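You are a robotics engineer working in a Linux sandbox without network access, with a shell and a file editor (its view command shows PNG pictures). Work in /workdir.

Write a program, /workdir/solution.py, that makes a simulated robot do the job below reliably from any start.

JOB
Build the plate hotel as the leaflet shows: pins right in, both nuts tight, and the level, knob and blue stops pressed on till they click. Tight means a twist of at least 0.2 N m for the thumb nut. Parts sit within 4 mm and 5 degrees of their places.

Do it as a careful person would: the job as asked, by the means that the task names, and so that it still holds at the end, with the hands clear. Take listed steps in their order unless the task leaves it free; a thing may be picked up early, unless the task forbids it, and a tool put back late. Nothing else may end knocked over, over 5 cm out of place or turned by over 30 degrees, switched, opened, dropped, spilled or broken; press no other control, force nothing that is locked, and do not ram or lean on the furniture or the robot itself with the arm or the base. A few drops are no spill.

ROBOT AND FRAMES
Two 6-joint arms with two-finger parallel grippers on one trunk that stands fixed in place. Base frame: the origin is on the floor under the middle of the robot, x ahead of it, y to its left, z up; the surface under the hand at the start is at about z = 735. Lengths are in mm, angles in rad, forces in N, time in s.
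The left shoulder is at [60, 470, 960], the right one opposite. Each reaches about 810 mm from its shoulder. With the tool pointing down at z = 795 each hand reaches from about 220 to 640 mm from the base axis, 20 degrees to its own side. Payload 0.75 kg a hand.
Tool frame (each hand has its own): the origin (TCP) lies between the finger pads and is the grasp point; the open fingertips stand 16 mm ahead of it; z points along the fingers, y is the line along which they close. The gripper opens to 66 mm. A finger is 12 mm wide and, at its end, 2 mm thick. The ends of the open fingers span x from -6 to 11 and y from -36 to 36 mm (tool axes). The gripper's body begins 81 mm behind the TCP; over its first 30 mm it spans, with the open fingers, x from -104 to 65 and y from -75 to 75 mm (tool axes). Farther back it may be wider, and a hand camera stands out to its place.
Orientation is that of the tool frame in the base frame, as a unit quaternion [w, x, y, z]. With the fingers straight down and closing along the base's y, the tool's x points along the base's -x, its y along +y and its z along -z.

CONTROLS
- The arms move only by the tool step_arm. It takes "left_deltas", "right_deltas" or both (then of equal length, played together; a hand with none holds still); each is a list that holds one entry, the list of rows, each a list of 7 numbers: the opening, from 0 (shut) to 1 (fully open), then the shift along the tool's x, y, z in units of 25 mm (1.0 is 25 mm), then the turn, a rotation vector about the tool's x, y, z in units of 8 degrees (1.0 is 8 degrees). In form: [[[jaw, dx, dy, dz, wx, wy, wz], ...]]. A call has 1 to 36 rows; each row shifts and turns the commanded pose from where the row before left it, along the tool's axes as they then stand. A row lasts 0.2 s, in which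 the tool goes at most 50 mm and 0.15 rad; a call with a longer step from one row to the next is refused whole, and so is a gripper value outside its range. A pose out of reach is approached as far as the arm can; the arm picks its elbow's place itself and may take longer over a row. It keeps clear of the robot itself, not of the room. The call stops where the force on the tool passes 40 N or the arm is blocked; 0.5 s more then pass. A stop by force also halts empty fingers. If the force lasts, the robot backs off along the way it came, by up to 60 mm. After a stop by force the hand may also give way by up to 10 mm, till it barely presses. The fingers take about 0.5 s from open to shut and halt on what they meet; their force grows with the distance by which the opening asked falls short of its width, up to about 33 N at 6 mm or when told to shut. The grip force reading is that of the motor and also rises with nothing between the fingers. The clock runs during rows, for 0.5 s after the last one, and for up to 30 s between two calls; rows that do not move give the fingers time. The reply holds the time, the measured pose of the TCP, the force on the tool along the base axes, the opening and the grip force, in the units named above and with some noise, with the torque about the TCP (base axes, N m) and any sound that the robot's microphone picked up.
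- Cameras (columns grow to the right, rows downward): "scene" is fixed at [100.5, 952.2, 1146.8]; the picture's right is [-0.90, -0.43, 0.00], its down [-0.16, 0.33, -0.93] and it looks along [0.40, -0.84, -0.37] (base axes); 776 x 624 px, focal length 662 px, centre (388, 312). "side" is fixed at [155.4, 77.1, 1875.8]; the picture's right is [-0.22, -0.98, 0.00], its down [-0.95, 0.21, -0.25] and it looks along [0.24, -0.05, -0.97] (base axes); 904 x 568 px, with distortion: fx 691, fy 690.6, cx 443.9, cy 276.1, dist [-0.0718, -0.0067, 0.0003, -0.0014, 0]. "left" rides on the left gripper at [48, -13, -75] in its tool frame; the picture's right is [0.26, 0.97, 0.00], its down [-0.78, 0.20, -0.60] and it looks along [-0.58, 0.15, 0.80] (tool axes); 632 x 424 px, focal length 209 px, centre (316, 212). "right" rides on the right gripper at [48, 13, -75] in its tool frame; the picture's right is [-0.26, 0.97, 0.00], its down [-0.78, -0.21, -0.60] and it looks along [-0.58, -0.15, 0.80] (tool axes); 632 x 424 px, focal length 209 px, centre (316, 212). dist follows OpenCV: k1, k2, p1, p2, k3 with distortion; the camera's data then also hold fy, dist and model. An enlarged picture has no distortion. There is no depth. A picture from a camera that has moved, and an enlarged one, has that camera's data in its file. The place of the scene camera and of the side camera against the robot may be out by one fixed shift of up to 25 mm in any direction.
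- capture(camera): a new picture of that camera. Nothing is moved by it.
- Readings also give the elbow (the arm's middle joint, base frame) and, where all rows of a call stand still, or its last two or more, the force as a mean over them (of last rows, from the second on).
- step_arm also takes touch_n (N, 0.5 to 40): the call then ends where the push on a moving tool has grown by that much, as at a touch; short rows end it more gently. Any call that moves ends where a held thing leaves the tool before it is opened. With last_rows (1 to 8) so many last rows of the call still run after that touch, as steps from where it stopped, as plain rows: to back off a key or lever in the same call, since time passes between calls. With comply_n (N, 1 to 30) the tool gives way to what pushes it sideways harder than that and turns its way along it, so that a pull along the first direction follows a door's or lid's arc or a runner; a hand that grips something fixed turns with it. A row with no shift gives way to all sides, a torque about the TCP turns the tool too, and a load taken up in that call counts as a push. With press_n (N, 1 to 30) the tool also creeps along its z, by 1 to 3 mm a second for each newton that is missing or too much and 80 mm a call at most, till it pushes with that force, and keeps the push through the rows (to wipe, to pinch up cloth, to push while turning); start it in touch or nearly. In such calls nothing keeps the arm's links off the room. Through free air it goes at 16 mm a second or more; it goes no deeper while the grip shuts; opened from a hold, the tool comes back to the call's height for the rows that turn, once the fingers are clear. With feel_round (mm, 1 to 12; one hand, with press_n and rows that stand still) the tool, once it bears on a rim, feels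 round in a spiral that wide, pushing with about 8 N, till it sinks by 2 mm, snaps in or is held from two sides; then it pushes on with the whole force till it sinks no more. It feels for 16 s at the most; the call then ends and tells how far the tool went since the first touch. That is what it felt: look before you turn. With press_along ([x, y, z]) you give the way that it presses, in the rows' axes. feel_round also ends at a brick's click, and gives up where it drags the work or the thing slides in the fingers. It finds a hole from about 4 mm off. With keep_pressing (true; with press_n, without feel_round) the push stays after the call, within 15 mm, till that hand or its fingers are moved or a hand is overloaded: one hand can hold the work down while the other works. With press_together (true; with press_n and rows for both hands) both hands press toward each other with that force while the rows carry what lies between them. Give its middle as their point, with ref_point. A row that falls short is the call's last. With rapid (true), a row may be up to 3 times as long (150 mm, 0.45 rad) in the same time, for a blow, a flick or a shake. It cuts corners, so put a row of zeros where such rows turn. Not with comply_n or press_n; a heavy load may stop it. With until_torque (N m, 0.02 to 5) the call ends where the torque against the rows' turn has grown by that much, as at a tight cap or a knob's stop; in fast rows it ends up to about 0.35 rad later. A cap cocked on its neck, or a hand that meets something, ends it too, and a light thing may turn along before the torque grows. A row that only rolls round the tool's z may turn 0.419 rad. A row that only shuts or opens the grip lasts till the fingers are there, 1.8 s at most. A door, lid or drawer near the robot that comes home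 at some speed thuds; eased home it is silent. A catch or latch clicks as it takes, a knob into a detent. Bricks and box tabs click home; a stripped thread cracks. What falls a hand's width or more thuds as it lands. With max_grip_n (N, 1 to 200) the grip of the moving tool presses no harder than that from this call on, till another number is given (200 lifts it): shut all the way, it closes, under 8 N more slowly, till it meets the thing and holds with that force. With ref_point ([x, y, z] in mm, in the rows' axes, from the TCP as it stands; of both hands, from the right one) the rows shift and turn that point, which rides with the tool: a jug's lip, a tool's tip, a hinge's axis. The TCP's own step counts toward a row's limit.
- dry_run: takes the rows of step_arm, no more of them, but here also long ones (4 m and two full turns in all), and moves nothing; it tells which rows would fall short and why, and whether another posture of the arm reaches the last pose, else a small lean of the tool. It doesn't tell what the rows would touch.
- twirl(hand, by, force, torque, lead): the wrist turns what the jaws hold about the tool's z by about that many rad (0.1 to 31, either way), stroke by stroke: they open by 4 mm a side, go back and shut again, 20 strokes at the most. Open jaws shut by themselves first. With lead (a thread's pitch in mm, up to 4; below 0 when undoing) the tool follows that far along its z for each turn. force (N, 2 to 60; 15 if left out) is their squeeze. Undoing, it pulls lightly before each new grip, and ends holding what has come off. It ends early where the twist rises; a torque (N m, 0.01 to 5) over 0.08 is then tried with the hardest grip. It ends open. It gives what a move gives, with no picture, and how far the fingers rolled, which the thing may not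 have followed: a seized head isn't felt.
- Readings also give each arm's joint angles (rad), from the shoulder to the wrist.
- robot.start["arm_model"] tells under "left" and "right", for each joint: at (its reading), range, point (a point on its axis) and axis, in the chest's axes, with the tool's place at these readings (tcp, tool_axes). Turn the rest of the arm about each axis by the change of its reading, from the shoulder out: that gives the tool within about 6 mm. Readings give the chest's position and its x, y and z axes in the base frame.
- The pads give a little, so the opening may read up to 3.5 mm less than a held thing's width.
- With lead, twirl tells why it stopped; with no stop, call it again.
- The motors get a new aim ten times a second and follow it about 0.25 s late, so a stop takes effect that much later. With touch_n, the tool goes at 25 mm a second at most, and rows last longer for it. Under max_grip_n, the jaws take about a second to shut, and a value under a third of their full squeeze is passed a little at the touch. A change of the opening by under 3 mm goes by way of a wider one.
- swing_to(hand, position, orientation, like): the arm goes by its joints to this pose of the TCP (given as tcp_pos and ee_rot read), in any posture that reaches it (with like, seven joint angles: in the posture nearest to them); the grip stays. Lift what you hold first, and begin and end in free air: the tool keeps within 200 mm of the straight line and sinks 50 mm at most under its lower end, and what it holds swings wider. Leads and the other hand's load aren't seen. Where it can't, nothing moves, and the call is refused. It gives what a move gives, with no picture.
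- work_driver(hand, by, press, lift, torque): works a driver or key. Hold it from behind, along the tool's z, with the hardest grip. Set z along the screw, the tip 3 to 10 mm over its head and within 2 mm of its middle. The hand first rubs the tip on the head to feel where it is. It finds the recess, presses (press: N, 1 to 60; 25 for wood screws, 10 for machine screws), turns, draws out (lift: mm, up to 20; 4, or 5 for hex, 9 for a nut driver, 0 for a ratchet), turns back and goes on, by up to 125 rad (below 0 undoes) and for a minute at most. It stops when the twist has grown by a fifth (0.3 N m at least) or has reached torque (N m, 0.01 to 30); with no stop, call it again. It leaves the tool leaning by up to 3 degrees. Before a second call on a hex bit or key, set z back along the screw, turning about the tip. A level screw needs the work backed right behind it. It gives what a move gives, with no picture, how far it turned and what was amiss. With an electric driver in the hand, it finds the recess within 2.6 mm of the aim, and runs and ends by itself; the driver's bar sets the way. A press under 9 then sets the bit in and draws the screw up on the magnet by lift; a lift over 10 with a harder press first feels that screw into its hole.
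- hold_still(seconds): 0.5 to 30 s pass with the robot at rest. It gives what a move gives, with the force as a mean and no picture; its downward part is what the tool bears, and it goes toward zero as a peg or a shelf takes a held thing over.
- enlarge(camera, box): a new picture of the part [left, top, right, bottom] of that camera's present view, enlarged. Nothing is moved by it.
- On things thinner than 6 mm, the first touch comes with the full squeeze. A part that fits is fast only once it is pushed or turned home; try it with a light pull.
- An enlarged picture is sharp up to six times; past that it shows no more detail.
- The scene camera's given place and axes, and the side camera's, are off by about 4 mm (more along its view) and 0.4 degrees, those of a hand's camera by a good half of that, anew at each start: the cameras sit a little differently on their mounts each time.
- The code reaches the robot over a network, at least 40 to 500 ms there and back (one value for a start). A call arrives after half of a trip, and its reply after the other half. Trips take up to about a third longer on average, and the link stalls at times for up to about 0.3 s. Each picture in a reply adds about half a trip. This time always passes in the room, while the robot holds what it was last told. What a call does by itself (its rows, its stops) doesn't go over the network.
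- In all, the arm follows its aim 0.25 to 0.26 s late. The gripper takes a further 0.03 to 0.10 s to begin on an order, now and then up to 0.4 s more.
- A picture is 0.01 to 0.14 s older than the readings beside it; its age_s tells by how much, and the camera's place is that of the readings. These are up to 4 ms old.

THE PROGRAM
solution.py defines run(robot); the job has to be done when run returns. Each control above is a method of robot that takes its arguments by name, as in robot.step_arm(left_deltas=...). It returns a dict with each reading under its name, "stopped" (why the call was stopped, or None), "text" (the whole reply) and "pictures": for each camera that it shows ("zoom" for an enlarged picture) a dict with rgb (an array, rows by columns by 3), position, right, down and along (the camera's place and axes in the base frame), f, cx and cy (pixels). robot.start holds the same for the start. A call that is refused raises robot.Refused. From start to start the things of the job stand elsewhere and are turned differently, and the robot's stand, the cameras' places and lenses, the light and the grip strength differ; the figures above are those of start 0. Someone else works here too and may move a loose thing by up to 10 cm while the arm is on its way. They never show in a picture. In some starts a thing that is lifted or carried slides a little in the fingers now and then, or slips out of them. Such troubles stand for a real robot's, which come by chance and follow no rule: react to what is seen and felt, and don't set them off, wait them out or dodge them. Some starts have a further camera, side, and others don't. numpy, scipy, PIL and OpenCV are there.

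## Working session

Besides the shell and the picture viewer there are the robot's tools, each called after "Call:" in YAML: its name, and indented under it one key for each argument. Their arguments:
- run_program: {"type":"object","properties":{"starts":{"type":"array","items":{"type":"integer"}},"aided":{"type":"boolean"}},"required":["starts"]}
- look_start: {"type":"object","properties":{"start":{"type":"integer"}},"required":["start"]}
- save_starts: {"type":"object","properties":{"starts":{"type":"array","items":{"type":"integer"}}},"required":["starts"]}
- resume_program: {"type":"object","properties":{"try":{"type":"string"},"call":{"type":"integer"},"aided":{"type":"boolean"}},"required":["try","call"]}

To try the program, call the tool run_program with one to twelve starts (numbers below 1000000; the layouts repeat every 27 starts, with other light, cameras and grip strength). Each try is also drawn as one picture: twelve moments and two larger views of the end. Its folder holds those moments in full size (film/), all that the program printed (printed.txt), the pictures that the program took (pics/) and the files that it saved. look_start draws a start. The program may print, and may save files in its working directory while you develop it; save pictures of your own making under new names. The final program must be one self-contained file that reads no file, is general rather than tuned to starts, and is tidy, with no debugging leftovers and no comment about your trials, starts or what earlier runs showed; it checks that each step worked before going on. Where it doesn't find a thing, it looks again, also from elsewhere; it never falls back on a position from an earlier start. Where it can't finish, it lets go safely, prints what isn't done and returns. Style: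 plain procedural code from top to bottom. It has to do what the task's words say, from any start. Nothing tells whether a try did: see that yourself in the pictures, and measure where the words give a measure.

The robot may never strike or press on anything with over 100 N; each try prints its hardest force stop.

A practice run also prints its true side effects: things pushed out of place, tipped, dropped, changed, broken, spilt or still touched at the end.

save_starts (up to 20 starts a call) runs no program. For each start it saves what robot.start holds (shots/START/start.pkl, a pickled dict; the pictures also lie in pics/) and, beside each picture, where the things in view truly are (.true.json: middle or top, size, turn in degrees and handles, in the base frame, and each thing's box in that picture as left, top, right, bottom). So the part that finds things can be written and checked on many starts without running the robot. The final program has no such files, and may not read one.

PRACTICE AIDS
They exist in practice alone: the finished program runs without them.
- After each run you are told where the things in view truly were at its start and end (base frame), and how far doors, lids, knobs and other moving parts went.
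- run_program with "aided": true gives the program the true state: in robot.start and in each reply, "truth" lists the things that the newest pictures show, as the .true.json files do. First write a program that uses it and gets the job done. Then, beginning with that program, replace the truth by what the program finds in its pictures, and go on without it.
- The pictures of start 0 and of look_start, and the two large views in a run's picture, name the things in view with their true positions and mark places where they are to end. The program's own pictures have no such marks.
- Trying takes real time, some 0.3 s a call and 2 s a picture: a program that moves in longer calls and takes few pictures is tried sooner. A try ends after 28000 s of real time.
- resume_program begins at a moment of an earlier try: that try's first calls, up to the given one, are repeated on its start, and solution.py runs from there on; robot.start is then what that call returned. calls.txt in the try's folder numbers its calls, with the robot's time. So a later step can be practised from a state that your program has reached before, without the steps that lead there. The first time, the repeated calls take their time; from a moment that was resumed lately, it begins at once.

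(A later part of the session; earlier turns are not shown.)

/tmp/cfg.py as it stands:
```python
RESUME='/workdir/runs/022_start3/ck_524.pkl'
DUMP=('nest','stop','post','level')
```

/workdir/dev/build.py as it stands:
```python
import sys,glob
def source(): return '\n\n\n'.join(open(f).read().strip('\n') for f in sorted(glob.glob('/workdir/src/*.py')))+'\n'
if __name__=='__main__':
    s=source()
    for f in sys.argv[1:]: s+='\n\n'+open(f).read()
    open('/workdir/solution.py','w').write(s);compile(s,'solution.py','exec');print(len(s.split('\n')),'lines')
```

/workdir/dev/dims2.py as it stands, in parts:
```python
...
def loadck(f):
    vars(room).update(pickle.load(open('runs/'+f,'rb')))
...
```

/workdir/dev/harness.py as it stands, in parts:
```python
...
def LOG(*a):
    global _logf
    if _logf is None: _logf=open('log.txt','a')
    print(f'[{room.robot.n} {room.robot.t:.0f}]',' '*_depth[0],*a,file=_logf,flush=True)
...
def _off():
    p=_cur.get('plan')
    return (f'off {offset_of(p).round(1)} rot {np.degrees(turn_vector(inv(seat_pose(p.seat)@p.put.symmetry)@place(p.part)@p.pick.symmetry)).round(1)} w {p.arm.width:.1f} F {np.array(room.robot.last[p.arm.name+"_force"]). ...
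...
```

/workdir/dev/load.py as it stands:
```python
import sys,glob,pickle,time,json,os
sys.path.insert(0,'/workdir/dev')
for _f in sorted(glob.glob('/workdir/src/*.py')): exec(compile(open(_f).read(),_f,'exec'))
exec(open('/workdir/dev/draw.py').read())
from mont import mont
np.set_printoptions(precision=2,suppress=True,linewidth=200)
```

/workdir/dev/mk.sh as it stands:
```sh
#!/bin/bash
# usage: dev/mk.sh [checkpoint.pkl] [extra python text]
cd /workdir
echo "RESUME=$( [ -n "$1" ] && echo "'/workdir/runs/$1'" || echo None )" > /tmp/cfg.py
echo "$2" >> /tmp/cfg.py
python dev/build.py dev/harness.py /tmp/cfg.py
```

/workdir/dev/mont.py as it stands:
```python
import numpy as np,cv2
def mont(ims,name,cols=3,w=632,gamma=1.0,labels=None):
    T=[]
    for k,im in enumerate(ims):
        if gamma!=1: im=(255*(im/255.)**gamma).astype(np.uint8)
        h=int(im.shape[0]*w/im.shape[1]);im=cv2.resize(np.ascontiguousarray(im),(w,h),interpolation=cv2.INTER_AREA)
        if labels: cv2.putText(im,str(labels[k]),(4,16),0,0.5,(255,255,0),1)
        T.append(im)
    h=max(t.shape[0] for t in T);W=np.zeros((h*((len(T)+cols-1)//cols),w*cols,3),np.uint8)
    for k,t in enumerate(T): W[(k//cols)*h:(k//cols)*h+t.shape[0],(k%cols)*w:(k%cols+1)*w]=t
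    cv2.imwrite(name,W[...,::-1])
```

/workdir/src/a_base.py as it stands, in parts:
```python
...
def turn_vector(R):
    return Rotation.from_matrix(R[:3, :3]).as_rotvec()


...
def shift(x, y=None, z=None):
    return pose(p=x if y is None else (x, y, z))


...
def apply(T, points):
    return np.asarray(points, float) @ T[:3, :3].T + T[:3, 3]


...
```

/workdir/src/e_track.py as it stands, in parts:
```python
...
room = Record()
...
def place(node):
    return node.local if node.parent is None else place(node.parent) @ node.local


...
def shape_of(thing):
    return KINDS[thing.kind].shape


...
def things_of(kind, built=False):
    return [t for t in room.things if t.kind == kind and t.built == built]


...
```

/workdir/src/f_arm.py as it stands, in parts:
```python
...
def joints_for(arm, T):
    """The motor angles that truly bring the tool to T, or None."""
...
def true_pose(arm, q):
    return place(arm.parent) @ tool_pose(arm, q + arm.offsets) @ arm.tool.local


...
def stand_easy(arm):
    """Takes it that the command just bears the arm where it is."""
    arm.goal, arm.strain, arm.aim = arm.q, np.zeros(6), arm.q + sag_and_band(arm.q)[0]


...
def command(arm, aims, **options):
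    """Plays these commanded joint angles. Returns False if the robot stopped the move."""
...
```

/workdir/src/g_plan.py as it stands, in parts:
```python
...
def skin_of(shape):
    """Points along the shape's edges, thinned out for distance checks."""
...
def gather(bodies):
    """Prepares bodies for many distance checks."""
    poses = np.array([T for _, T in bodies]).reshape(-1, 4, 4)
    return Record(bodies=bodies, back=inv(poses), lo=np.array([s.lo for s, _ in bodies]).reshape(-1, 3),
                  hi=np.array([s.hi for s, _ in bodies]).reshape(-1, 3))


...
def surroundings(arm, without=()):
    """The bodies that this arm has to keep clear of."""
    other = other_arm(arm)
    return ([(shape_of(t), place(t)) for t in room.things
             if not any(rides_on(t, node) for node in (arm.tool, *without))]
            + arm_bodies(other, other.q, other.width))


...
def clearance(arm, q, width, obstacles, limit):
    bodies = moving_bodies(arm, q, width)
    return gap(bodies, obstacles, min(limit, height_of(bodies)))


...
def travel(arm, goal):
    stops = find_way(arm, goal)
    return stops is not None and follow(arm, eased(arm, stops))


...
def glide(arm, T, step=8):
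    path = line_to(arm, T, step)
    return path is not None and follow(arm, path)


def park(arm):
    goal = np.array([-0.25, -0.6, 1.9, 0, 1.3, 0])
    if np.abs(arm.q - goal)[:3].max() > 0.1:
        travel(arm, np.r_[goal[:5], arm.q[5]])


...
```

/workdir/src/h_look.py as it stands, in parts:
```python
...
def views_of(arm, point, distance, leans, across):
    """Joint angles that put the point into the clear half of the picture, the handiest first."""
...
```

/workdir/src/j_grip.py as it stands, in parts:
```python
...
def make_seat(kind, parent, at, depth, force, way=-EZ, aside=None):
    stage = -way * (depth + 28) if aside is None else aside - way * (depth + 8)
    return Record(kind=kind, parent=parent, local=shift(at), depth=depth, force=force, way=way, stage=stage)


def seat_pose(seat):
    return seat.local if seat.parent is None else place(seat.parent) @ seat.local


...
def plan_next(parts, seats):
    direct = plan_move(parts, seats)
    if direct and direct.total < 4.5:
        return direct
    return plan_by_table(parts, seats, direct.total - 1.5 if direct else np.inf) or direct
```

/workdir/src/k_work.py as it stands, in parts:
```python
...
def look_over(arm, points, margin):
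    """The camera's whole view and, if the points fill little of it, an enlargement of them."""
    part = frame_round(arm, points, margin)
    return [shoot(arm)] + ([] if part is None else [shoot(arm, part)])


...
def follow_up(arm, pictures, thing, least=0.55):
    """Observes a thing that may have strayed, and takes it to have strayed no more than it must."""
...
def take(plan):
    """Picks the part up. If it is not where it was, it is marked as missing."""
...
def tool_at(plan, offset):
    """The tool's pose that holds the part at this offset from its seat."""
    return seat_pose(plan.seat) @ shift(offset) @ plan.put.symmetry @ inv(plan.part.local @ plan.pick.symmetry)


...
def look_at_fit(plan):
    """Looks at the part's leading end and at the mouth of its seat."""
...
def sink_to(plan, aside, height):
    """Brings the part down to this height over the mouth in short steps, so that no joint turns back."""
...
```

View /workdir/v/a.png

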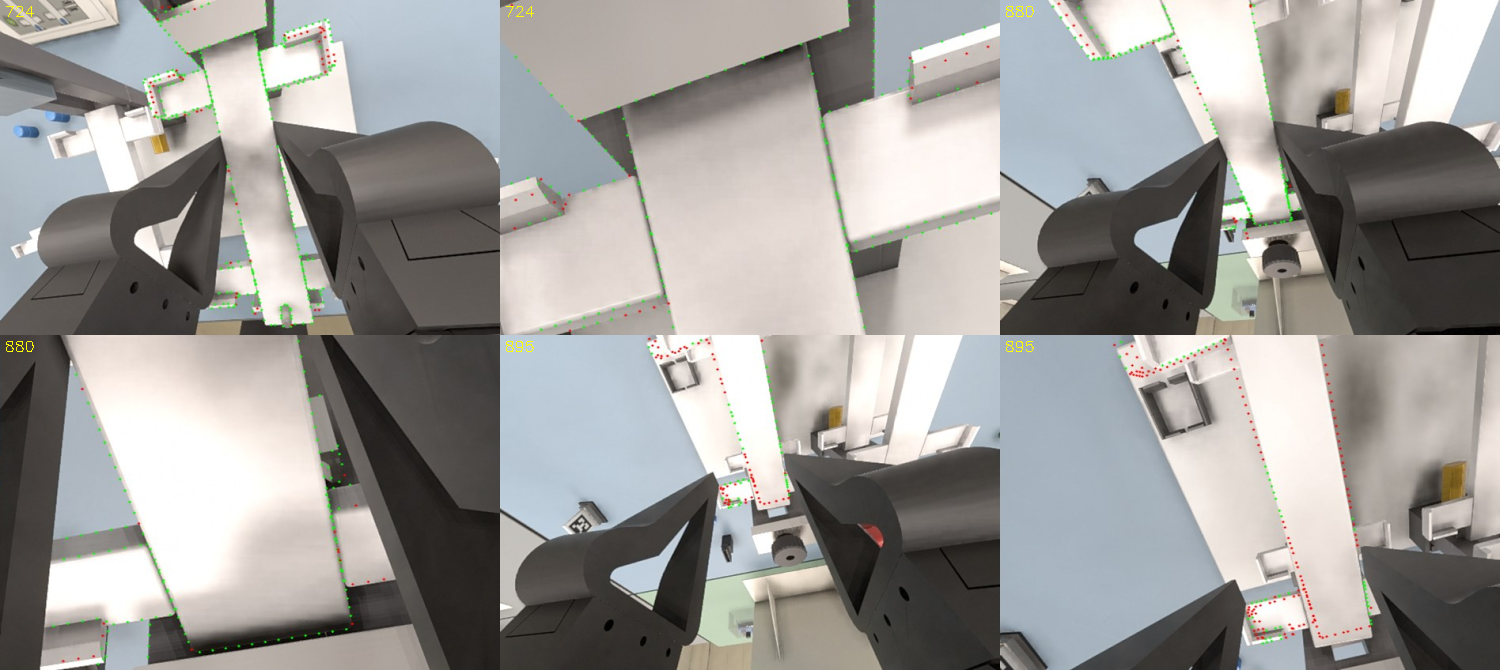

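View /workdir/runs/025_start3/film.png

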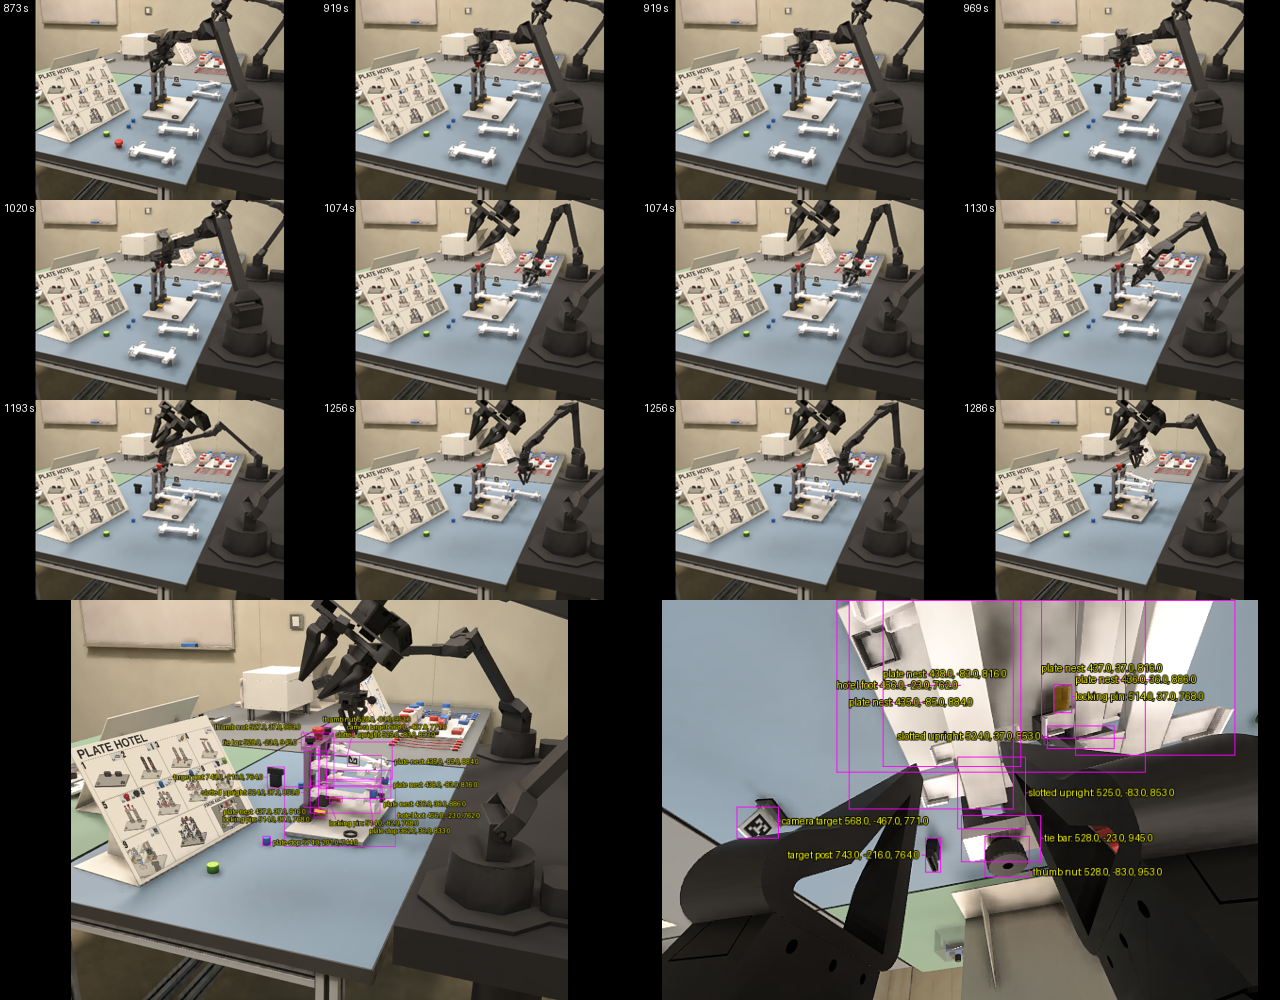

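```bash
cd /workdir; cat > /tmp/exp.py <<'E'
def EXPERIMENT():
    L,R=room.arms
    for n in things_of('nest',True): print(n.local[:3,3],np.degrees(turn_vector(n.local)))
    for n in things_of('upright',True): print(n.local[:3,3],np.degrees(turn_vector(n.local)))
    park(R);park(L)
    room.robot.enlarge(camera='scene',box=[330,200,530,360])
    for arm in (R,L):
        u=min(things_of('upright',True),key=lambda u:arm.side*place(u)[1,3])
        for z in (140,):
            p=apply(place(u),(0,-40,z))
            ob=gather(surroundings(arm))
            V=[q for q in views_of(arm,p,170,(75,60),None) if abs((true_pose(arm,q)@arm.camera.local)[0,3]-p[0])<50 and clearance(arm,q,40,ob,25)>=25]
            if V and travel(arm,V[0]):
                for t in [u]+[n for n in things_of('nest',True) if n.parent is u]:
                    pics=look_over(arm,apply(place(t),skin_of(shape_of(t))),10)
                    for _ in range(2): follow_up(arm,pics,t)
                    print(t.kind,t.local[:3,3],np.degrees(turn_vector(t.local)))
                for z in (65,135): look_over(arm,[apply(place(u),(0,-15,z))],25)
        park(arm)
E
dev/mk.sh 025_start3/ck_895.pkl "$(cat /tmp/exp.py)"
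```

```text
1902 lines
```

Call:
resume_program:
  try: "025_start3"
  call: 895

```text
start 3: the program ran to its end; ended at 1312 s after 26 calls; force stops 0; side effects: none; picture: runs/026_start3/film.png
truly, at the start (base frame, mm): hotel foot middle [455.0, -30.0, 762.0], turned -90.0 degrees; slotted upright middle [485.0, 281.0, 747.0], turned 6.0 degrees; locking pin middle [278.0, 101.0, 743.0], turned -68.0 degrees; plate nest middle [334.0, 262.0, 755.0], turned -82.0 degrees; plate nest middle [365.0, 478.0, 755.0], turned 88.0 degrees; slotted upright middle [478.0, -333.0, 747.0], turned 178.0 degrees; locking pin middle [270.0, -159.0, 743.0], turned -100.0 degrees; plate nest middle [324.0, -268.0, 755.0], turned -100.0 degrees; plate nest middle [344.0, -476.0, 755.0], turned -36.0 degrees; tie bar middle [272.0, -45.0, 746.0], turned -109.0 degrees; target post middle [743.0, -216.0, 764.0], turned -5.0 degrees; camera target middle [568.0, -467.0, 771.0], turned -13.0 degrees; thumb nut middle [621.0, 176.0, 744.0], turned -64.0 degrees; plate stop middle [574.0, 201.0, 744.0], turned -4.0 degrees; plate stop middle [565.0, 267.0, 744.0], turned -21.0 degrees; thumb nut middle [590.0, -247.0, 744.0], turned 53.0 degrees
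truly, at the end (base frame, mm): hotel foot middle [456.0, -23.0, 762.0], turned -90.0 degrees; slotted upright middle [524.0, 37.0, 853.0], turned -90.0 degrees; locking pin middle [513.0, 37.0, 768.0], turned -90.0 degrees; plate nest middle [436.0, 36.0, 886.0], turned -90.0 degrees; plate nest middle [437.0, 36.0, 818.0], turned -90.0 degrees; slotted upright middle [525.0, -83.0, 853.0], turned -90.0 degrees; locking pin middle [514.0, -82.0, 768.0], turned -90.0 degrees; plate nest middle [434.0, -84.0, 884.0], turned -88.0 degrees; plate nest middle [438.0, -83.0, 816.0], turned -90.0 degrees; tie bar middle [528.0, -23.0, 945.0], turned 90.0 degrees; target post middle [743.0, -216.0, 764.0], turned -5.0 degrees; camera target middle [568.0, -467.0, 771.0], turned -13.0 degrees; thumb nut middle [527.0, 37.0, 953.0], turned -130.0 degrees; plate stop middle [574.0, 201.0, 744.0], turned -4.0 degrees; plate stop middle [362.0, 36.0, 835.0], turned -54.0 degrees; thumb nut middle [528.0, -83.0, 953.0], turned 3.0 degrees
[ -0.07 -93.29 119.01] [ 0.9   0.12 -0.02]
[ -0.41 -93.3   49.06] [ 1.3  -0.14 -0.13]
[ -0.69 -93.22 120.09] [ 0.18  0.51 -0.37]
[  0.33 -93.41  47.59] [1.98 1.21 0.16]
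[60.07 76.03 15.25] [0.43 1.2  0.49]
[-60.87  75.96  13.03] [ 0.64  0.26 -0.37]
upright [60.08 76.13 13.28] [ 1.03  0.21 -0.73]
nest [ -0.55 -93.24 120.19] [ 0.15  0.54 -0.27]
nest [  0.28 -92.92  48.89] [1.5  0.86 0.02]
upright [-60.79  75.98  13.2 ] [ 0.6   0.19 -0.39]
nest [  0.18 -92.78 119.51] [ 1.13 -0.28 -0.03]
nest [  0.02 -92.91  50.92] [1.44 0.03 0.01]
calls 921 t 1312 built 14
```

```bash
cd /workdir; cat runs/026*/log.txt | cut -c1-170; ls runs/026*/pics runs/026*/ov
```

```text
[896 1291]   follow r  16 miss [ 1.6  0.5 -0.2] 
[898 1295]   follow r  14 miss [ 1.2 -2.3 -0.7] 
[900 1295]  see upright True moved [-0.6 -0.8 -2.4] 2.6 n 120 0.86/139/10 0.85/139/5 0.83/147/1
[900 1295]  see upright True moved [ 0.1  0.1 -0.1] 0.1 n 138 0.86/163/0 0.87/163/0 0.84/167/0
[902 1295]  see nest False moved [ 0. -0. -0.] 0.0 n 372 0.12/55/11 0.11/60/10 0.14/72/4
[902 1295]  see nest False moved [ 0. -0. -0.] 0.0 n 372 0.12/55/11 0.11/60/10 0.14/72/4
[904 1295]  see nest True moved [0.9 0.2 1.4] 1.1 n 310 0.82/263/21 0.82/266/2 0.83/268/0
[904 1295]  see nest True moved [ 0.2 -0.1  0.2] 0.1 n 313 0.83/268/2 0.82/269/0 0.82/269/0
[909 1302]   follow r  14 miss [ 1.7 -3.1 -1. ] 
[910 1305]   follow l  15 miss [1.9 1.7 1.2] 
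[912 1305]  see upright True moved [-3.4 -1.6  1.2] 1.2 n 97 0.91/106/2 0.91/107/1 0.92/107/1
[912 1305]  see upright True moved [ 0.1 -0.5  0.2] 0.2 n 110 0.88/121/1 0.87/119/1 0.79/122/0
[914 1305]  see nest True moved [ 0.6 -0.   0.8] 0.7 n 190 0.87/155/11 0.90/157/2 0.89/157/0
[914 1305]  see nest True moved [ 0.1 -0.1  0. ] 0.1 n 192 0.90/158/1 0.90/158/0 0.89/158/0
[916 1305]  see nest True moved [ 0.3 -0.7  2.2] 0.2 n 309 0.86/269/16 0.87/270/6 0.87/269/1
[916 1305]  see nest True moved [0.1 0.1 0.2] 0.1 n 308 0.88/270/1 0.88/271/0 0.87/270/0
[921 1312]   follow l  15 miss [-0.5 -0.1 -1.8] 
[921 1312]  CHECKPOINT 921 end
runs/026_start3/ov:
0900.jpg
0902.jpg
0904.jpg
0912.jpg
0914.jpg
0916.jpg

runs/026_start3/pics:
965_zoom.json
965_zoom.png
967_zoom.json
967_zoom.png
969_right.json
969_right.png
970_zoom.json
970_zoom.png
971_right.json
971_right.png
972_zoom.json
972_zoom.png
973_right.json
973_right.png
974_zoom.json
974_zoom.png
975_right.json
975_right.png
976_zoom.json
976_zoom.png
977_right.json
977_right.png
978_zoom.json
978_zoom.png
981_left.json
981_left.png
982_zoom.json
982_zoom.png
983_left.json
983_left.png
984_zoom.json
984_zoom.png
985_left.json
985_left.png
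986_zoom.json
986_zoom.png
987_left.json
987_left.png
988_zoom.json
988_zoom.png
989_left.json
989_left.png
990_zoom.json
990_zoom.png
```

```bash
cd /workdir; python - <<'E'
import sys;sys.path.insert(0,'dev')
from mont import mont;import cv2
ims=[cv2.imread(f'runs/026_start3/pics/{n}_zoom.png')[...,::-1] for n in (965,967,972,976,978,990)]
mont(ims,'v/a.png',cols=3,w=560,gamma=0.8)
E
```

```text
(no output)
```

View /workdir/v/a.png

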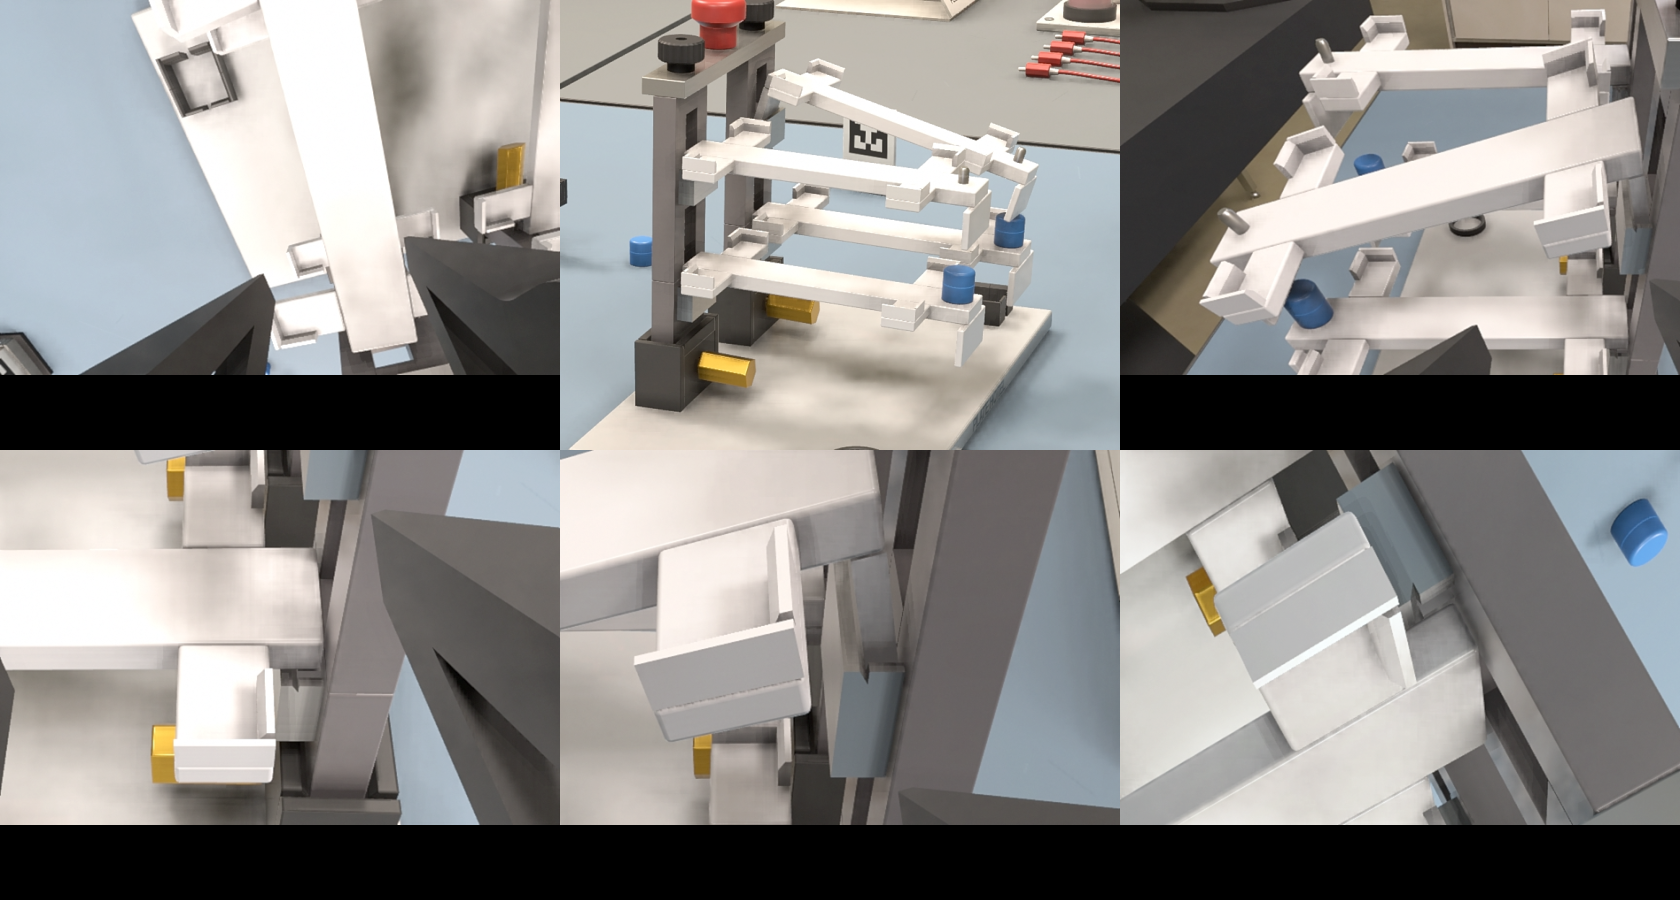

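```bash
cd /workdir; ls shots/3/pics; python - <<'E'
import json,glob
seen={}
for f in glob.glob('/workdir/shots/3/pics/*.true.json'):
    d=json.load(open(f))
    for t in (d if isinstance(d,list) else d.get('things',[])):
        seen.setdefault(t['name'],t)
for k,t in seen.items(): print(t)
E
cat > /tmp/k.py <<'E'
exec(open('dev/dims2.py').read())
for ck in ('015_start3/ck_226.pkl','022_start3/ck_524.pkl','026_start3/ck_921.pkl'):
    loadck(ck)
    for t in room.things:
        if t.built and t.kind in('pin','bar','nut','knob','upright'): print(t.kind,t.local[:3,3],end='; ')
    print()
E
python /tmp/k.py; grep -n "pin" runs/015_start3/log.txt | cut -c1-150 | tail -22
```

```text
000_left.json
000_left.png
000_left.true.json
000_right.json
000_right.png
000_right.true.json
000_scene.json
000_scene.png
000_scene.true.json
000_side.json
000_side.png
000_side.true.json
{'name': 'hotel foot', 'centre': [455.0, -30.0, 762.0], 'size': [330.0, 200.0, 54.0], 'yaw': -90.0, 'tilt': 0, 'foot_top_z': [735.0, 789.0], 'box': [360, 180, 543, 350]}
{'name': 'slotted upright', 'centre': [485.0, 281.0, 747.0], 'size': [50.0, 23.0, 208.0], 'yaw': 6.0, 'tilt': 90, 'foot_top_z': [735.0, 758.0], 'box': [228, 282, 335, 360]}
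{'name': 'locking pin', 'centre': [278.0, 101.0, 743.0], 'size': [18.0, 16.0, 59.0], 'yaw': -68.0, 'tilt': 90, 'foot_top_z': [735.0, 751.0], 'box': [406, 368, 435, 394]}
{'name': 'plate nest', 'centre': [334.0, 262.0, 755.0], 'size': [94.0, 171.0, 40.0], 'yaw': -82.0, 'tilt': 0, 'foot_top_z': [735.0, 775.0], 'box': [273, 342, 363, 442]}
{'name': 'tie bar', 'centre': [272.0, -45.0, 746.0], 'size': [170.0, 26.0, 22.0], 'yaw': -109.0, 'tilt': 0, 'foot_top_z': [735.0, 757.0], 'box': [446, 331, 542, 359]}
{'name': 'target post', 'centre': [743.0, -216.0, 764.0], 'size': [53.0, 24.0, 58.0], 'yaw': -5.0, 'tilt': 0, 'foot_top_z': [735.0, 793.0], 'box': [447, 75, 465, 109]}
{'name': 'camera target', 'centre': [568.0, -467.0, 771.0], 'size': [46.0, 4.0, 60.0], 'yaw': -13.0, 'tilt': 0, 'foot_top_z': [741.0, 801.0]}
{'name': 'thumb nut', 'centre': [621.0, 176.0, 744.0], 'size': [26.0, 26.0, 18.0], 'yaw': -64.0, 'tilt': 0, 'foot_top_z': [735.0, 753.0], 'box': [293, 227, 308, 242]}
{'name': 'plate stop', 'centre': [574.0, 201.0, 744.0], 'size': [18.0, 18.0, 18.0], 'yaw': -4.0, 'tilt': 0, 'foot_top_z': [735.0, 753.0], 'box': [293, 257, 305, 268]}
upright [59.99 75.78 13.99]; upright [-60.13  75.63  13.92]; bar [ -0.17  75.79 199.28]; pin [-59.75  61.88  32.76]; pin [60.18 61.38 33.13]; 
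upright [61.48 76.91 13.79]; upright [-60.91  75.87  13.34]; nut [  0.15  -0.9  195.95]; bar [  1.2   77.26 198.68]; pin [-59.81  61.68  32.67]; pin [60.21 61.4  33.18]; nut [  0.75   0.19 195.83]; 
upright [58.86 76.91 12.47]; upright [-60.77  76.    12.95]; knob [-0.79 -0.38 10.69]; nut [  0.15  -0.9  195.91]; bar [  0.62  77.86 198.34]; pin [-59.79  61.68  32.67]; pin [60.21 61.41 33.18]; nut [  0.6    0.14 196.  ]; 
6:[94 160]   see pin True moved [ 1.1  0.6 -0.7] 0.3 n 115 0.93/99/3 0.94/99/2 0.94/99/1
11:[100 166]   see pin True moved [0.1 0.2 0.4] 0.3 n 84 0.92/92/1 0.95/92/1 0.95/92/0
21:[110 178]   see pin True moved [-0.6 -0.4 -1.3] 0.2 n 113 0.89/101/4 0.90/101/4 0.89/101/4
24:[110 178]  CHECKPOINT 110 pin
25:[110 178]  PLAN pin@[475. 200.] left -> [529.  25. 769.] | pick lean 38 az 31 cam top c 0.3+0.6 | put lean 38 az -1 cam top c 0.1+0.9 | total 2.1 0
27:[113 184]   see pin True moved [ 0.2  1.2 -0.5] 0.2 n 111 0.98/115/2 0.98/115/1 0.98/116/1
32:[119 191]   see pin True moved [-0.3 -0.4  1. ] 1.4 n 75 0.99/96/3 0.99/102/1 1.00/102/0
35:[122 194]   see pin True moved [ 0.  -0.1 -0.4] 1.2 n 65 1.00/89/1 0.99/94/1 1.00/104/1
38:[125 196]    see pin True moved [ 0.  -0.  -0.4] 0.6 n 65 0.95/86/1 0.96/95/0 0.96/96/0
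49:[134 206]   see pin True moved [-0.1 -0.  -1.9] 1.2 n 69 0.93/84/8 0.95/85/7 0.95/80/3
52:[134 206]  CHECKPOINT 134 pin
53:[134 206]  PLAN pin@[ 278. -159.] right -> [ 325. -134.  743.] | pick lean 8 az 170 cam top c 0.0+0.8 | put lean 8 az 101 cam top c 0.0+0.0 | total
56:[138 217]   see pin True moved [ 0.8  1.  -0.2] 0.2 n 113 0.88/108/2 0.88/107/1 0.88/108/1
61:[144 223]   see pin True moved [ 0.1 -0.1  0.4] 0.4 n 81 0.99/89/1 0.99/89/1 0.99/90/0
71:[154 236]   see pin True moved [ 0.4  0.4 -0.7] 0.4 n 112 0.94/112/1 0.94/112/1 0.94/112/1
74:[154 236]  CHECKPOINT 154 pin
75:[154 236]  PLAN pin@[ 325. -133.] right -> [526. -95. 769.] | pick lean 37 az -79 cam top c 0.3+1.0 | put lean 38 az -1 cam top c 0.1+0.9 | total 2
77:[157 242]   see pin True moved [-0.7 -0.6 -1.3] 0.3 n 109 0.95/111/6 0.95/112/6 0.95/112/6
84:[165 250]   see pin True moved [ 0.4 -1.8  0.8] 0.4 n 86 0.93/98/10 0.94/99/7 0.94/99/1
87:[168 254]   see pin True moved [ 0.2  0.  -0.1] 0.4 n 86 0.98/102/3 0.95/101/1 0.94/102/0
90:[171 256]    see pin True moved [ 0.1  0.  -0.1] 0.3 n 86 0.94/100/1 0.94/100/1 0.94/100/0
102:[181 268]   see pin True moved [-0.2 -0.4 -1.2] 1.0 n 76 0.99/88/4 0.97/90/4 0.97/91/1
```

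```bash
cd /workdir; sed -n '36,50p;88,103p' runs/015_start3/log.txt | cut -c1-170; python - <<'E'
import sys;sys.path.insert(0,'dev')
from mont import mont;import cv2
a=cv2.imread('runs/026_start3/pics/967_zoom.png')[...,::-1];print(a.shape)
h,w=a.shape[:2]
ims=[cv2.resize(a[int(.6*h):int(.95*h),int(.1*w):int(.5*w)],None,fx=3,fy=3,interpolation=cv2.INTER_CUBIC)]+[cv2.imread(f'runs/026_start3/pics/{n}.png')[...,::-1] for n in ('970_zoom','982_zoom')]+[cv2.imread('runs/015_start3/ov/0134.jpg')[:,632:,::-1]]
mont(ims,'v/a.png',cols=2,w=700,gamma=0.7)
E
```

```text
[122 194]   see foot True moved [ 0.8 -0.3  0.5] 0.2 n 324 0.90/288/3 0.89/290/1 0.88/291/1
[123 196]     follow l  3 miss [ 2.3  1.7 -0.1] off [ -1.7 -34.7  -0.3] rot [-0.2 -0.3  0. ] w 17.0 F [-3.  6.  1.]
[125 196]    see pin True moved [ 0.  -0.  -0.4] 0.6 n 65 0.95/86/1 0.96/95/0 0.96/96/0
[125 196]    see foot True moved [-0.1  0.3  0.1] 0.1 n 349 0.93/325/3 0.92/325/2 0.93/326/1
[126 197]     follow l  1 miss [ 0.1  0.3 -0.1] off [ -0.2 -31.9  -0. ] rot [ 0.1  0.1 -0.1] w 17.0 F [-4.  5.  0.]
[127 199]    bear_on True w 17.0 off [  0.4 -22.4   0.2] rot [ 0.3  0.3 -0.1] w 17.0 F [-4.  6.  0.]
[127 199]   ENTER True
[128 201]    bear_on True w 17.0 off [ 0.5  0.2 -0.7] rot [0.1 0.2 0. ] w 17.0 F [-5.  6.  2.]
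[129 202]    press True w 17.0 off [ 2.   0.4 -0.3] rot [ 0.8  0.5 -0.2] w 17.0 F [-8. -4. -3.]
[130 203]    relax None w 17.0 off [ 0.3  0.  -0.1] rot [ 0.7  0.6 -0.1] w 17.0 F [-4.  6. -1.]
[130 203]   PUSH_HOME True
[131 204]   set_jaw None w 30.9 
[132 206]    follow l  7 miss [-1.6  0.7 -6.9] 
[134 206]   see pin True moved [-0.1 -0.  -1.9] 1.2 n 69 0.93/84/8 0.95/85/7 0.95/80/3
[134 206]  FIT True
[168 254]   see foot True moved [-0.   0.1 -0.4] 0.1 n 270 0.94/266/1 0.94/267/0 0.94/266/0
[169 256]     follow r  2 miss [-1.5  1.8 -1.2] off [ -1.7 -38.6  -1.6] rot [-0.5  0.1 -0.1] w 17.3 F [-2. -4.  0.]
[171 256]    see pin True moved [ 0.1  0.  -0.1] 0.3 n 86 0.94/100/1 0.94/100/1 0.94/100/0
[171 256]    see foot True moved [-0.1  0.1  0.3] 0.2 n 258 0.92/252/4 0.93/254/3 0.93/255/1
[172 258]     follow r  1 miss [ 0.4 -0.7  0.2] off [  0.7 -31.5   0.4] rot [ 0.1 -0.1 -0.1] w 17.3 F [-2. -3.  0.]
[173 259]     follow r  1 miss [-0.4  0.9 -0.3] off [ -1.  -32.4  -0.1] rot [ 0.1 -0.2  0.1] w 17.3 F [-2. -4.  1.]
[174 260]    bear_on True w 17.3 off [  0.7 -24.1   0. ] rot [-0.1  0.  -0. ] w 17.3 F [-2. -3.  1.]
[174 260]   ENTER True
[175 262]    bear_on True w 17.3 off [ 0.  -1.1 -1.3] rot [-0.5  0.3 -0.3] w 17.3 F [-5. -4.  2.]
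[176 264]    press True w 17.3 off [-0.1 -1.  -0.7] rot [-0.4 -0.1  0.1] w 17.3 F [-12.  -2.  -3.]
[177 265]    relax None w 17.3 off [ 0.5 -1.4 -0.8] rot [-0.1 -0.1 -0.1] w 17.3 F [ 1.  2. -2.]
[177 265]   PUSH_HOME True
[178 266]   set_jaw None w 30.9 
[179 268]    follow r  7 miss [ 0.1 -2.  -3.4] 
[181 268]   see pin True moved [-0.2 -0.4 -1.2] 1.0 n 76 0.99/88/4 0.97/90/4 0.97/91/1
[181 268]  FIT True
(624, 776, 3)
```

View /workdir/v/a.png

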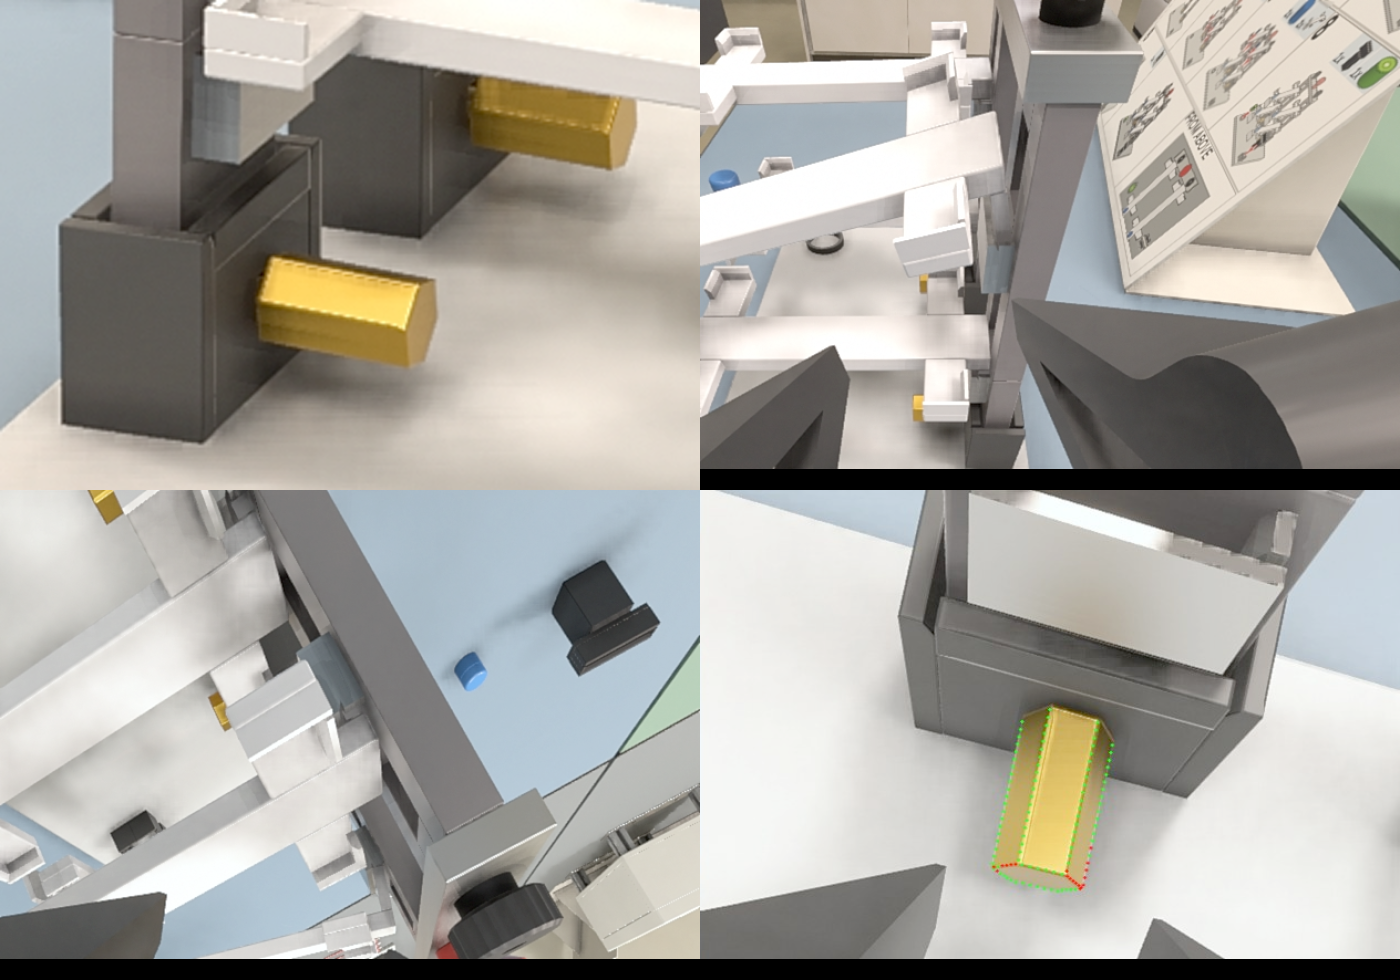

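```bash
cd /workdir; ls runs/015_start3 runs/015_start3/pics | head -40; find runs -name "*.true.json" | head -3; python - <<'E'
import cv2,numpy as np
ims=[cv2.imread(f'runs/{r}/film.png')[600:,:] for r in ('015_start3','021_start3')]
cv2.imwrite('v/a.png',cv2.resize(np.vstack(ims),None,fx=1.4,fy=1.4,interpolation=cv2.INTER_CUBIC))
E
```

```text
runs/015_start3:
calls.txt
ck_110.pkl
ck_134.pkl
ck_154.pkl
ck_181.pkl
ck_201.pkl
ck_226.pkl
ck_90.pkl
film
film.png
log.txt
moves.pkl
ov
pics
printed.txt
solution.py

runs/015_start3/pics:
111_zoom.json
111_zoom.png
115_left.json
115_left.png
116_zoom.json
116_zoom.png
122_left.json
122_left.png
123_zoom.json
123_zoom.png
133_left.json
133_left.png
134_zoom.json
134_zoom.png
137_left.json
137_left.png
138_zoom.json
138_zoom.png
143_left.json
143_left.png
144_zoom.json
```

View /workdir/v/a.png

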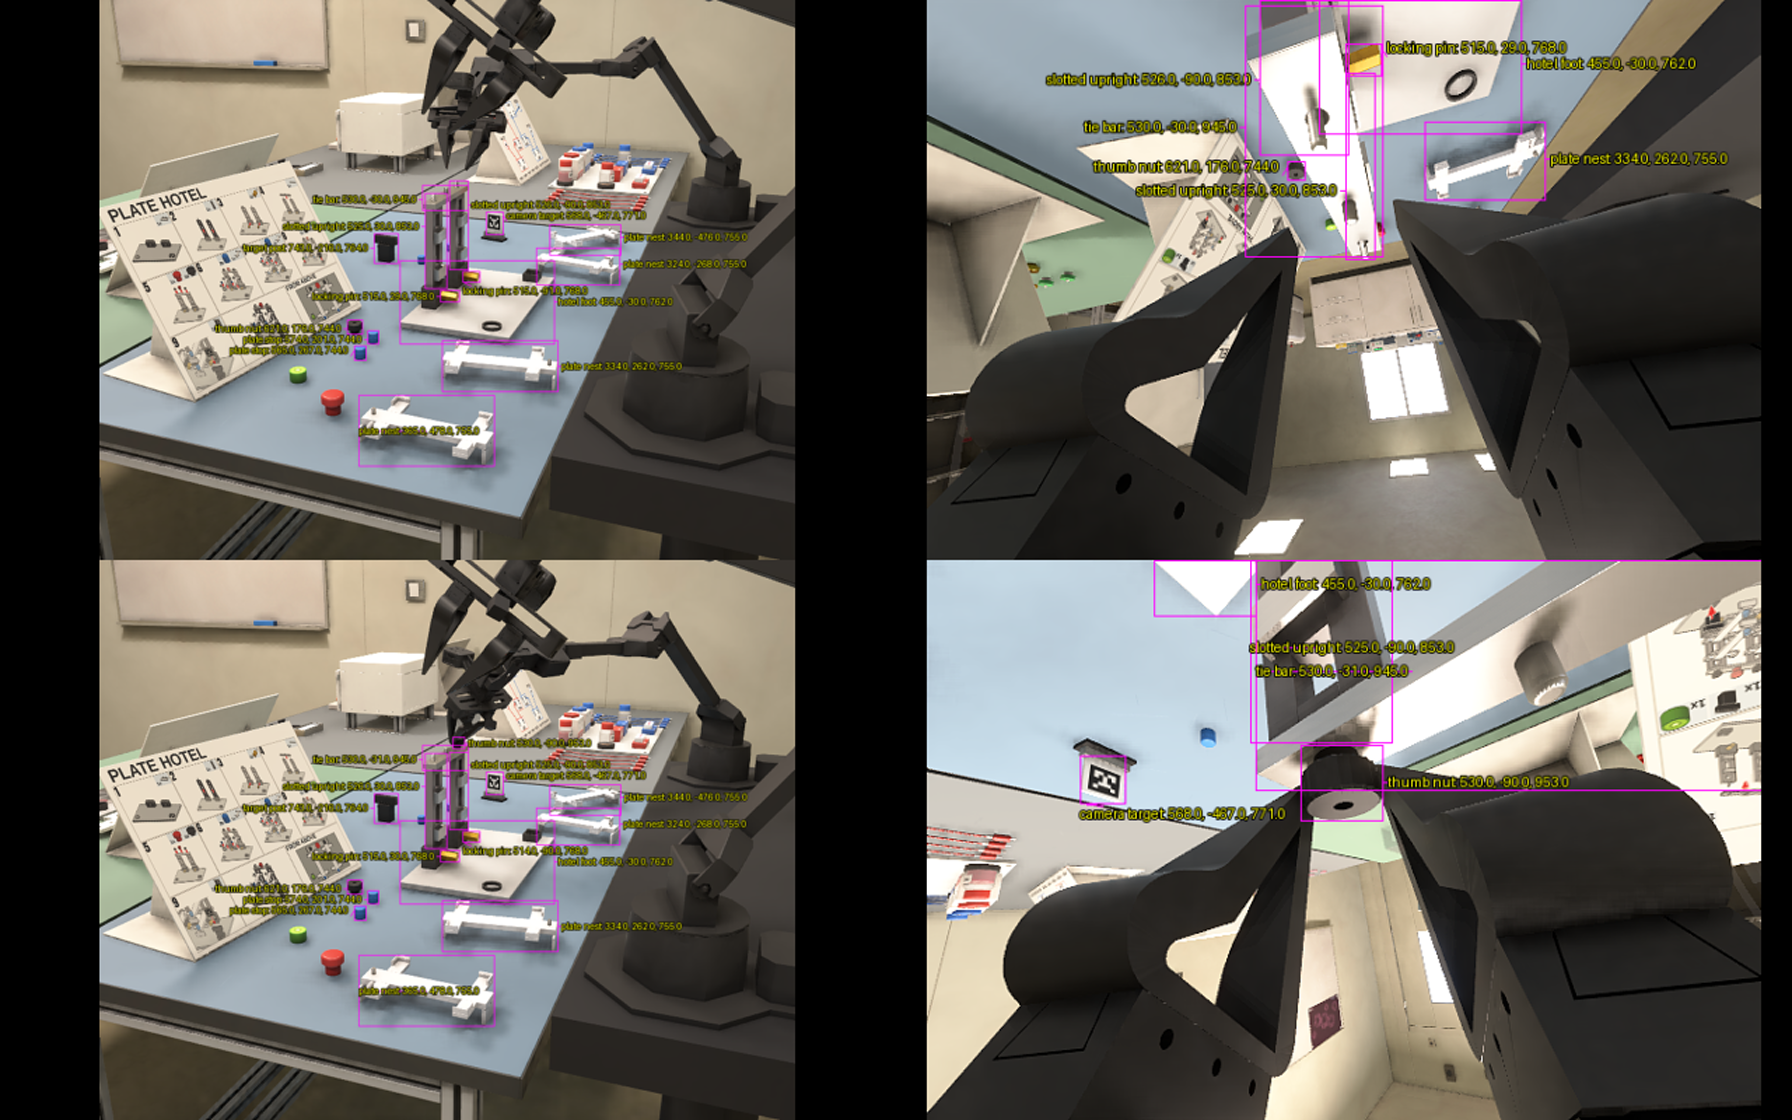

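```bash
cd /workdir; grep -B1 "bear_on" runs/025_start3/log.txt | grep -o "off \[[^]]*\]" | head -32 | paste - - ; cat > /tmp/exp.py <<'E'
def EXPERIMENT():
    seat=make_seat("knob", things_of("bar", True)[0], (0, 0, 10), 12, 20)
    plan=plan_next(things_of('knob'),[seat]);arm=plan.arm
    take(plan);travel(arm,joints_for(arm, tool_at(plan, seat.stage)));look_at_fit(plan)
    for aside,n,r in [((2,0,0),4,4),((-2,0,0),4,4),((0,2,0),6,4),((0,-2,0),6,4),((0,0,0),3,3),((1.5,1.5,0),3,3)]:
        aside=np.array(aside,float)
        glide(arm, tool_at(plan, aside - seat.way * (seat.depth + 11)))
        look_at_fit(plan)
        sink_to(plan, aside, 3)
        way=(inv(place(arm.tool)) @ seat_pose(seat))[:3, :3] @ seat.way
        command(arm,[arm.aim],press_n=n,feel_round=r,press_along=[float(v) for v in way])
        LOG('FELT',aside,n,_off())
        stand_easy(arm)
        look_at_fit(plan);LOG('SEEN',_off())
        glide(arm, shift(0,0,18)@place(arm.tool))
E
dev/mk.sh 022_start3/ck_524.pkl "$(cat /tmp/exp.py)"
```

```text
off [-0.3  0.1 14. ]	off [ 0.1  1.  13.6]
off [ 0.4 -0.4 13.8]	off [ 0.7 -0.2 13.3]
off [ 1.1 -0.4 13.3]	off [ 2.   1.2 13.6]
off [-1.   1.4 13.4]	off [-0.5  0.8 13.5]
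off [ 0.1 -1.3 13. ]	off [ 3.3 -0.3 13.9]
off [ 0.9  0.9 15.8]	off [ 1.6  4.  13.3]
off [-1.2  0.1 15. ]	off [-0.2  1.3 13.4]
off [ 0.6 -0.2 15. ]	off [ 2.3  0.7 13.8]
off [ 2.3 -0.6 13.8]	off [ 4.   1.6 13.6]
off [-1.7  1.6 14.2]	off [-0.3  3.2 13.5]
off [ 0.2 -2.1 13.7]	off [ 1.3 -0.7 13.6]
off [ 0.9  1.6 14.9]	off [ 3.3  2.7 13.5]
off [-2.  -1.  15.7]	off [-1.2  1.9 13.6]
off [ 1.4 -1.1 15.2]	off [ 2.5  1.6 13.7]
off [-0.6  2.  13.1]	off [ 0.6  3.3 13.7]
off [-1.4 -1.4 12.5]	off [-1.2 -1.   6.9]
1898 lines
```

Call:
resume_program:
  try: "022_start3"
  call: 524

```text
start 3: the program ran to its end; ended at 1002 s after 78 calls; force stops 0; side effects: ph knob is still touched; picture: runs/027_start3/film.png
truly, at the start (base frame, mm): hotel foot middle [455.0, -30.0, 762.0], turned -90.0 degrees; slotted upright middle [485.0, 281.0, 747.0], turned 6.0 degrees; locking pin middle [278.0, 101.0, 743.0], turned -68.0 degrees; plate nest middle [334.0, 262.0, 755.0], turned -82.0 degrees; plate nest middle [365.0, 478.0, 755.0], turned 88.0 degrees; slotted upright middle [478.0, -333.0, 747.0], turned 178.0 degrees; locking pin middle [270.0, -159.0, 743.0], turned -100.0 degrees; plate nest middle [324.0, -268.0, 755.0], turned -100.0 degrees; plate nest middle [344.0, -476.0, 755.0], turned -36.0 degrees; tie bar middle [272.0, -45.0, 746.0], turned -109.0 degrees; target post middle [743.0, -216.0, 764.0], turned -5.0 degrees; camera target middle [568.0, -467.0, 771.0], turned -13.0 degrees; thumb nut middle [621.0, 176.0, 744.0], turned -64.0 degrees; plate stop middle [574.0, 201.0, 744.0], turned -4.0 degrees; plate stop middle [565.0, 267.0, 744.0], turned -21.0 degrees; thumb nut middle [590.0, -247.0, 744.0], turned 53.0 degrees
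truly, at the end (base frame, mm): hotel foot middle [455.0, -22.0, 762.0], turned -89.0 degrees; slotted upright middle [524.0, 38.0, 853.0], turned -90.0 degrees; locking pin middle [513.0, 39.0, 768.0], turned -90.0 degrees; plate nest middle [334.0, 262.0, 755.0], turned -82.0 degrees; plate nest middle [365.0, 478.0, 755.0], turned 88.0 degrees; slotted upright middle [525.0, -81.0, 853.0], turned -89.0 degrees; locking pin middle [514.0, -81.0, 768.0], turned -90.0 degrees; plate nest middle [324.0, -268.0, 755.0], turned -100.0 degrees; plate nest middle [344.0, -476.0, 755.0], turned -36.0 degrees; tie bar middle [528.0, -22.0, 945.0], turned 90.0 degrees; target post middle [743.0, -216.0, 764.0], turned -5.0 degrees; camera target middle [568.0, -467.0, 771.0], turned -13.0 degrees; thumb nut middle [527.0, 38.0, 953.0], turned -130.0 degrees; plate stop middle [574.0, 201.0, 744.0], turned -4.0 degrees; plate stop middle [565.0, 267.0, 744.0], turned -21.0 degrees; thumb nut middle [528.0, -81.0, 953.0], turned 3.0 degrees
calls 602 t 1002 built 7
```

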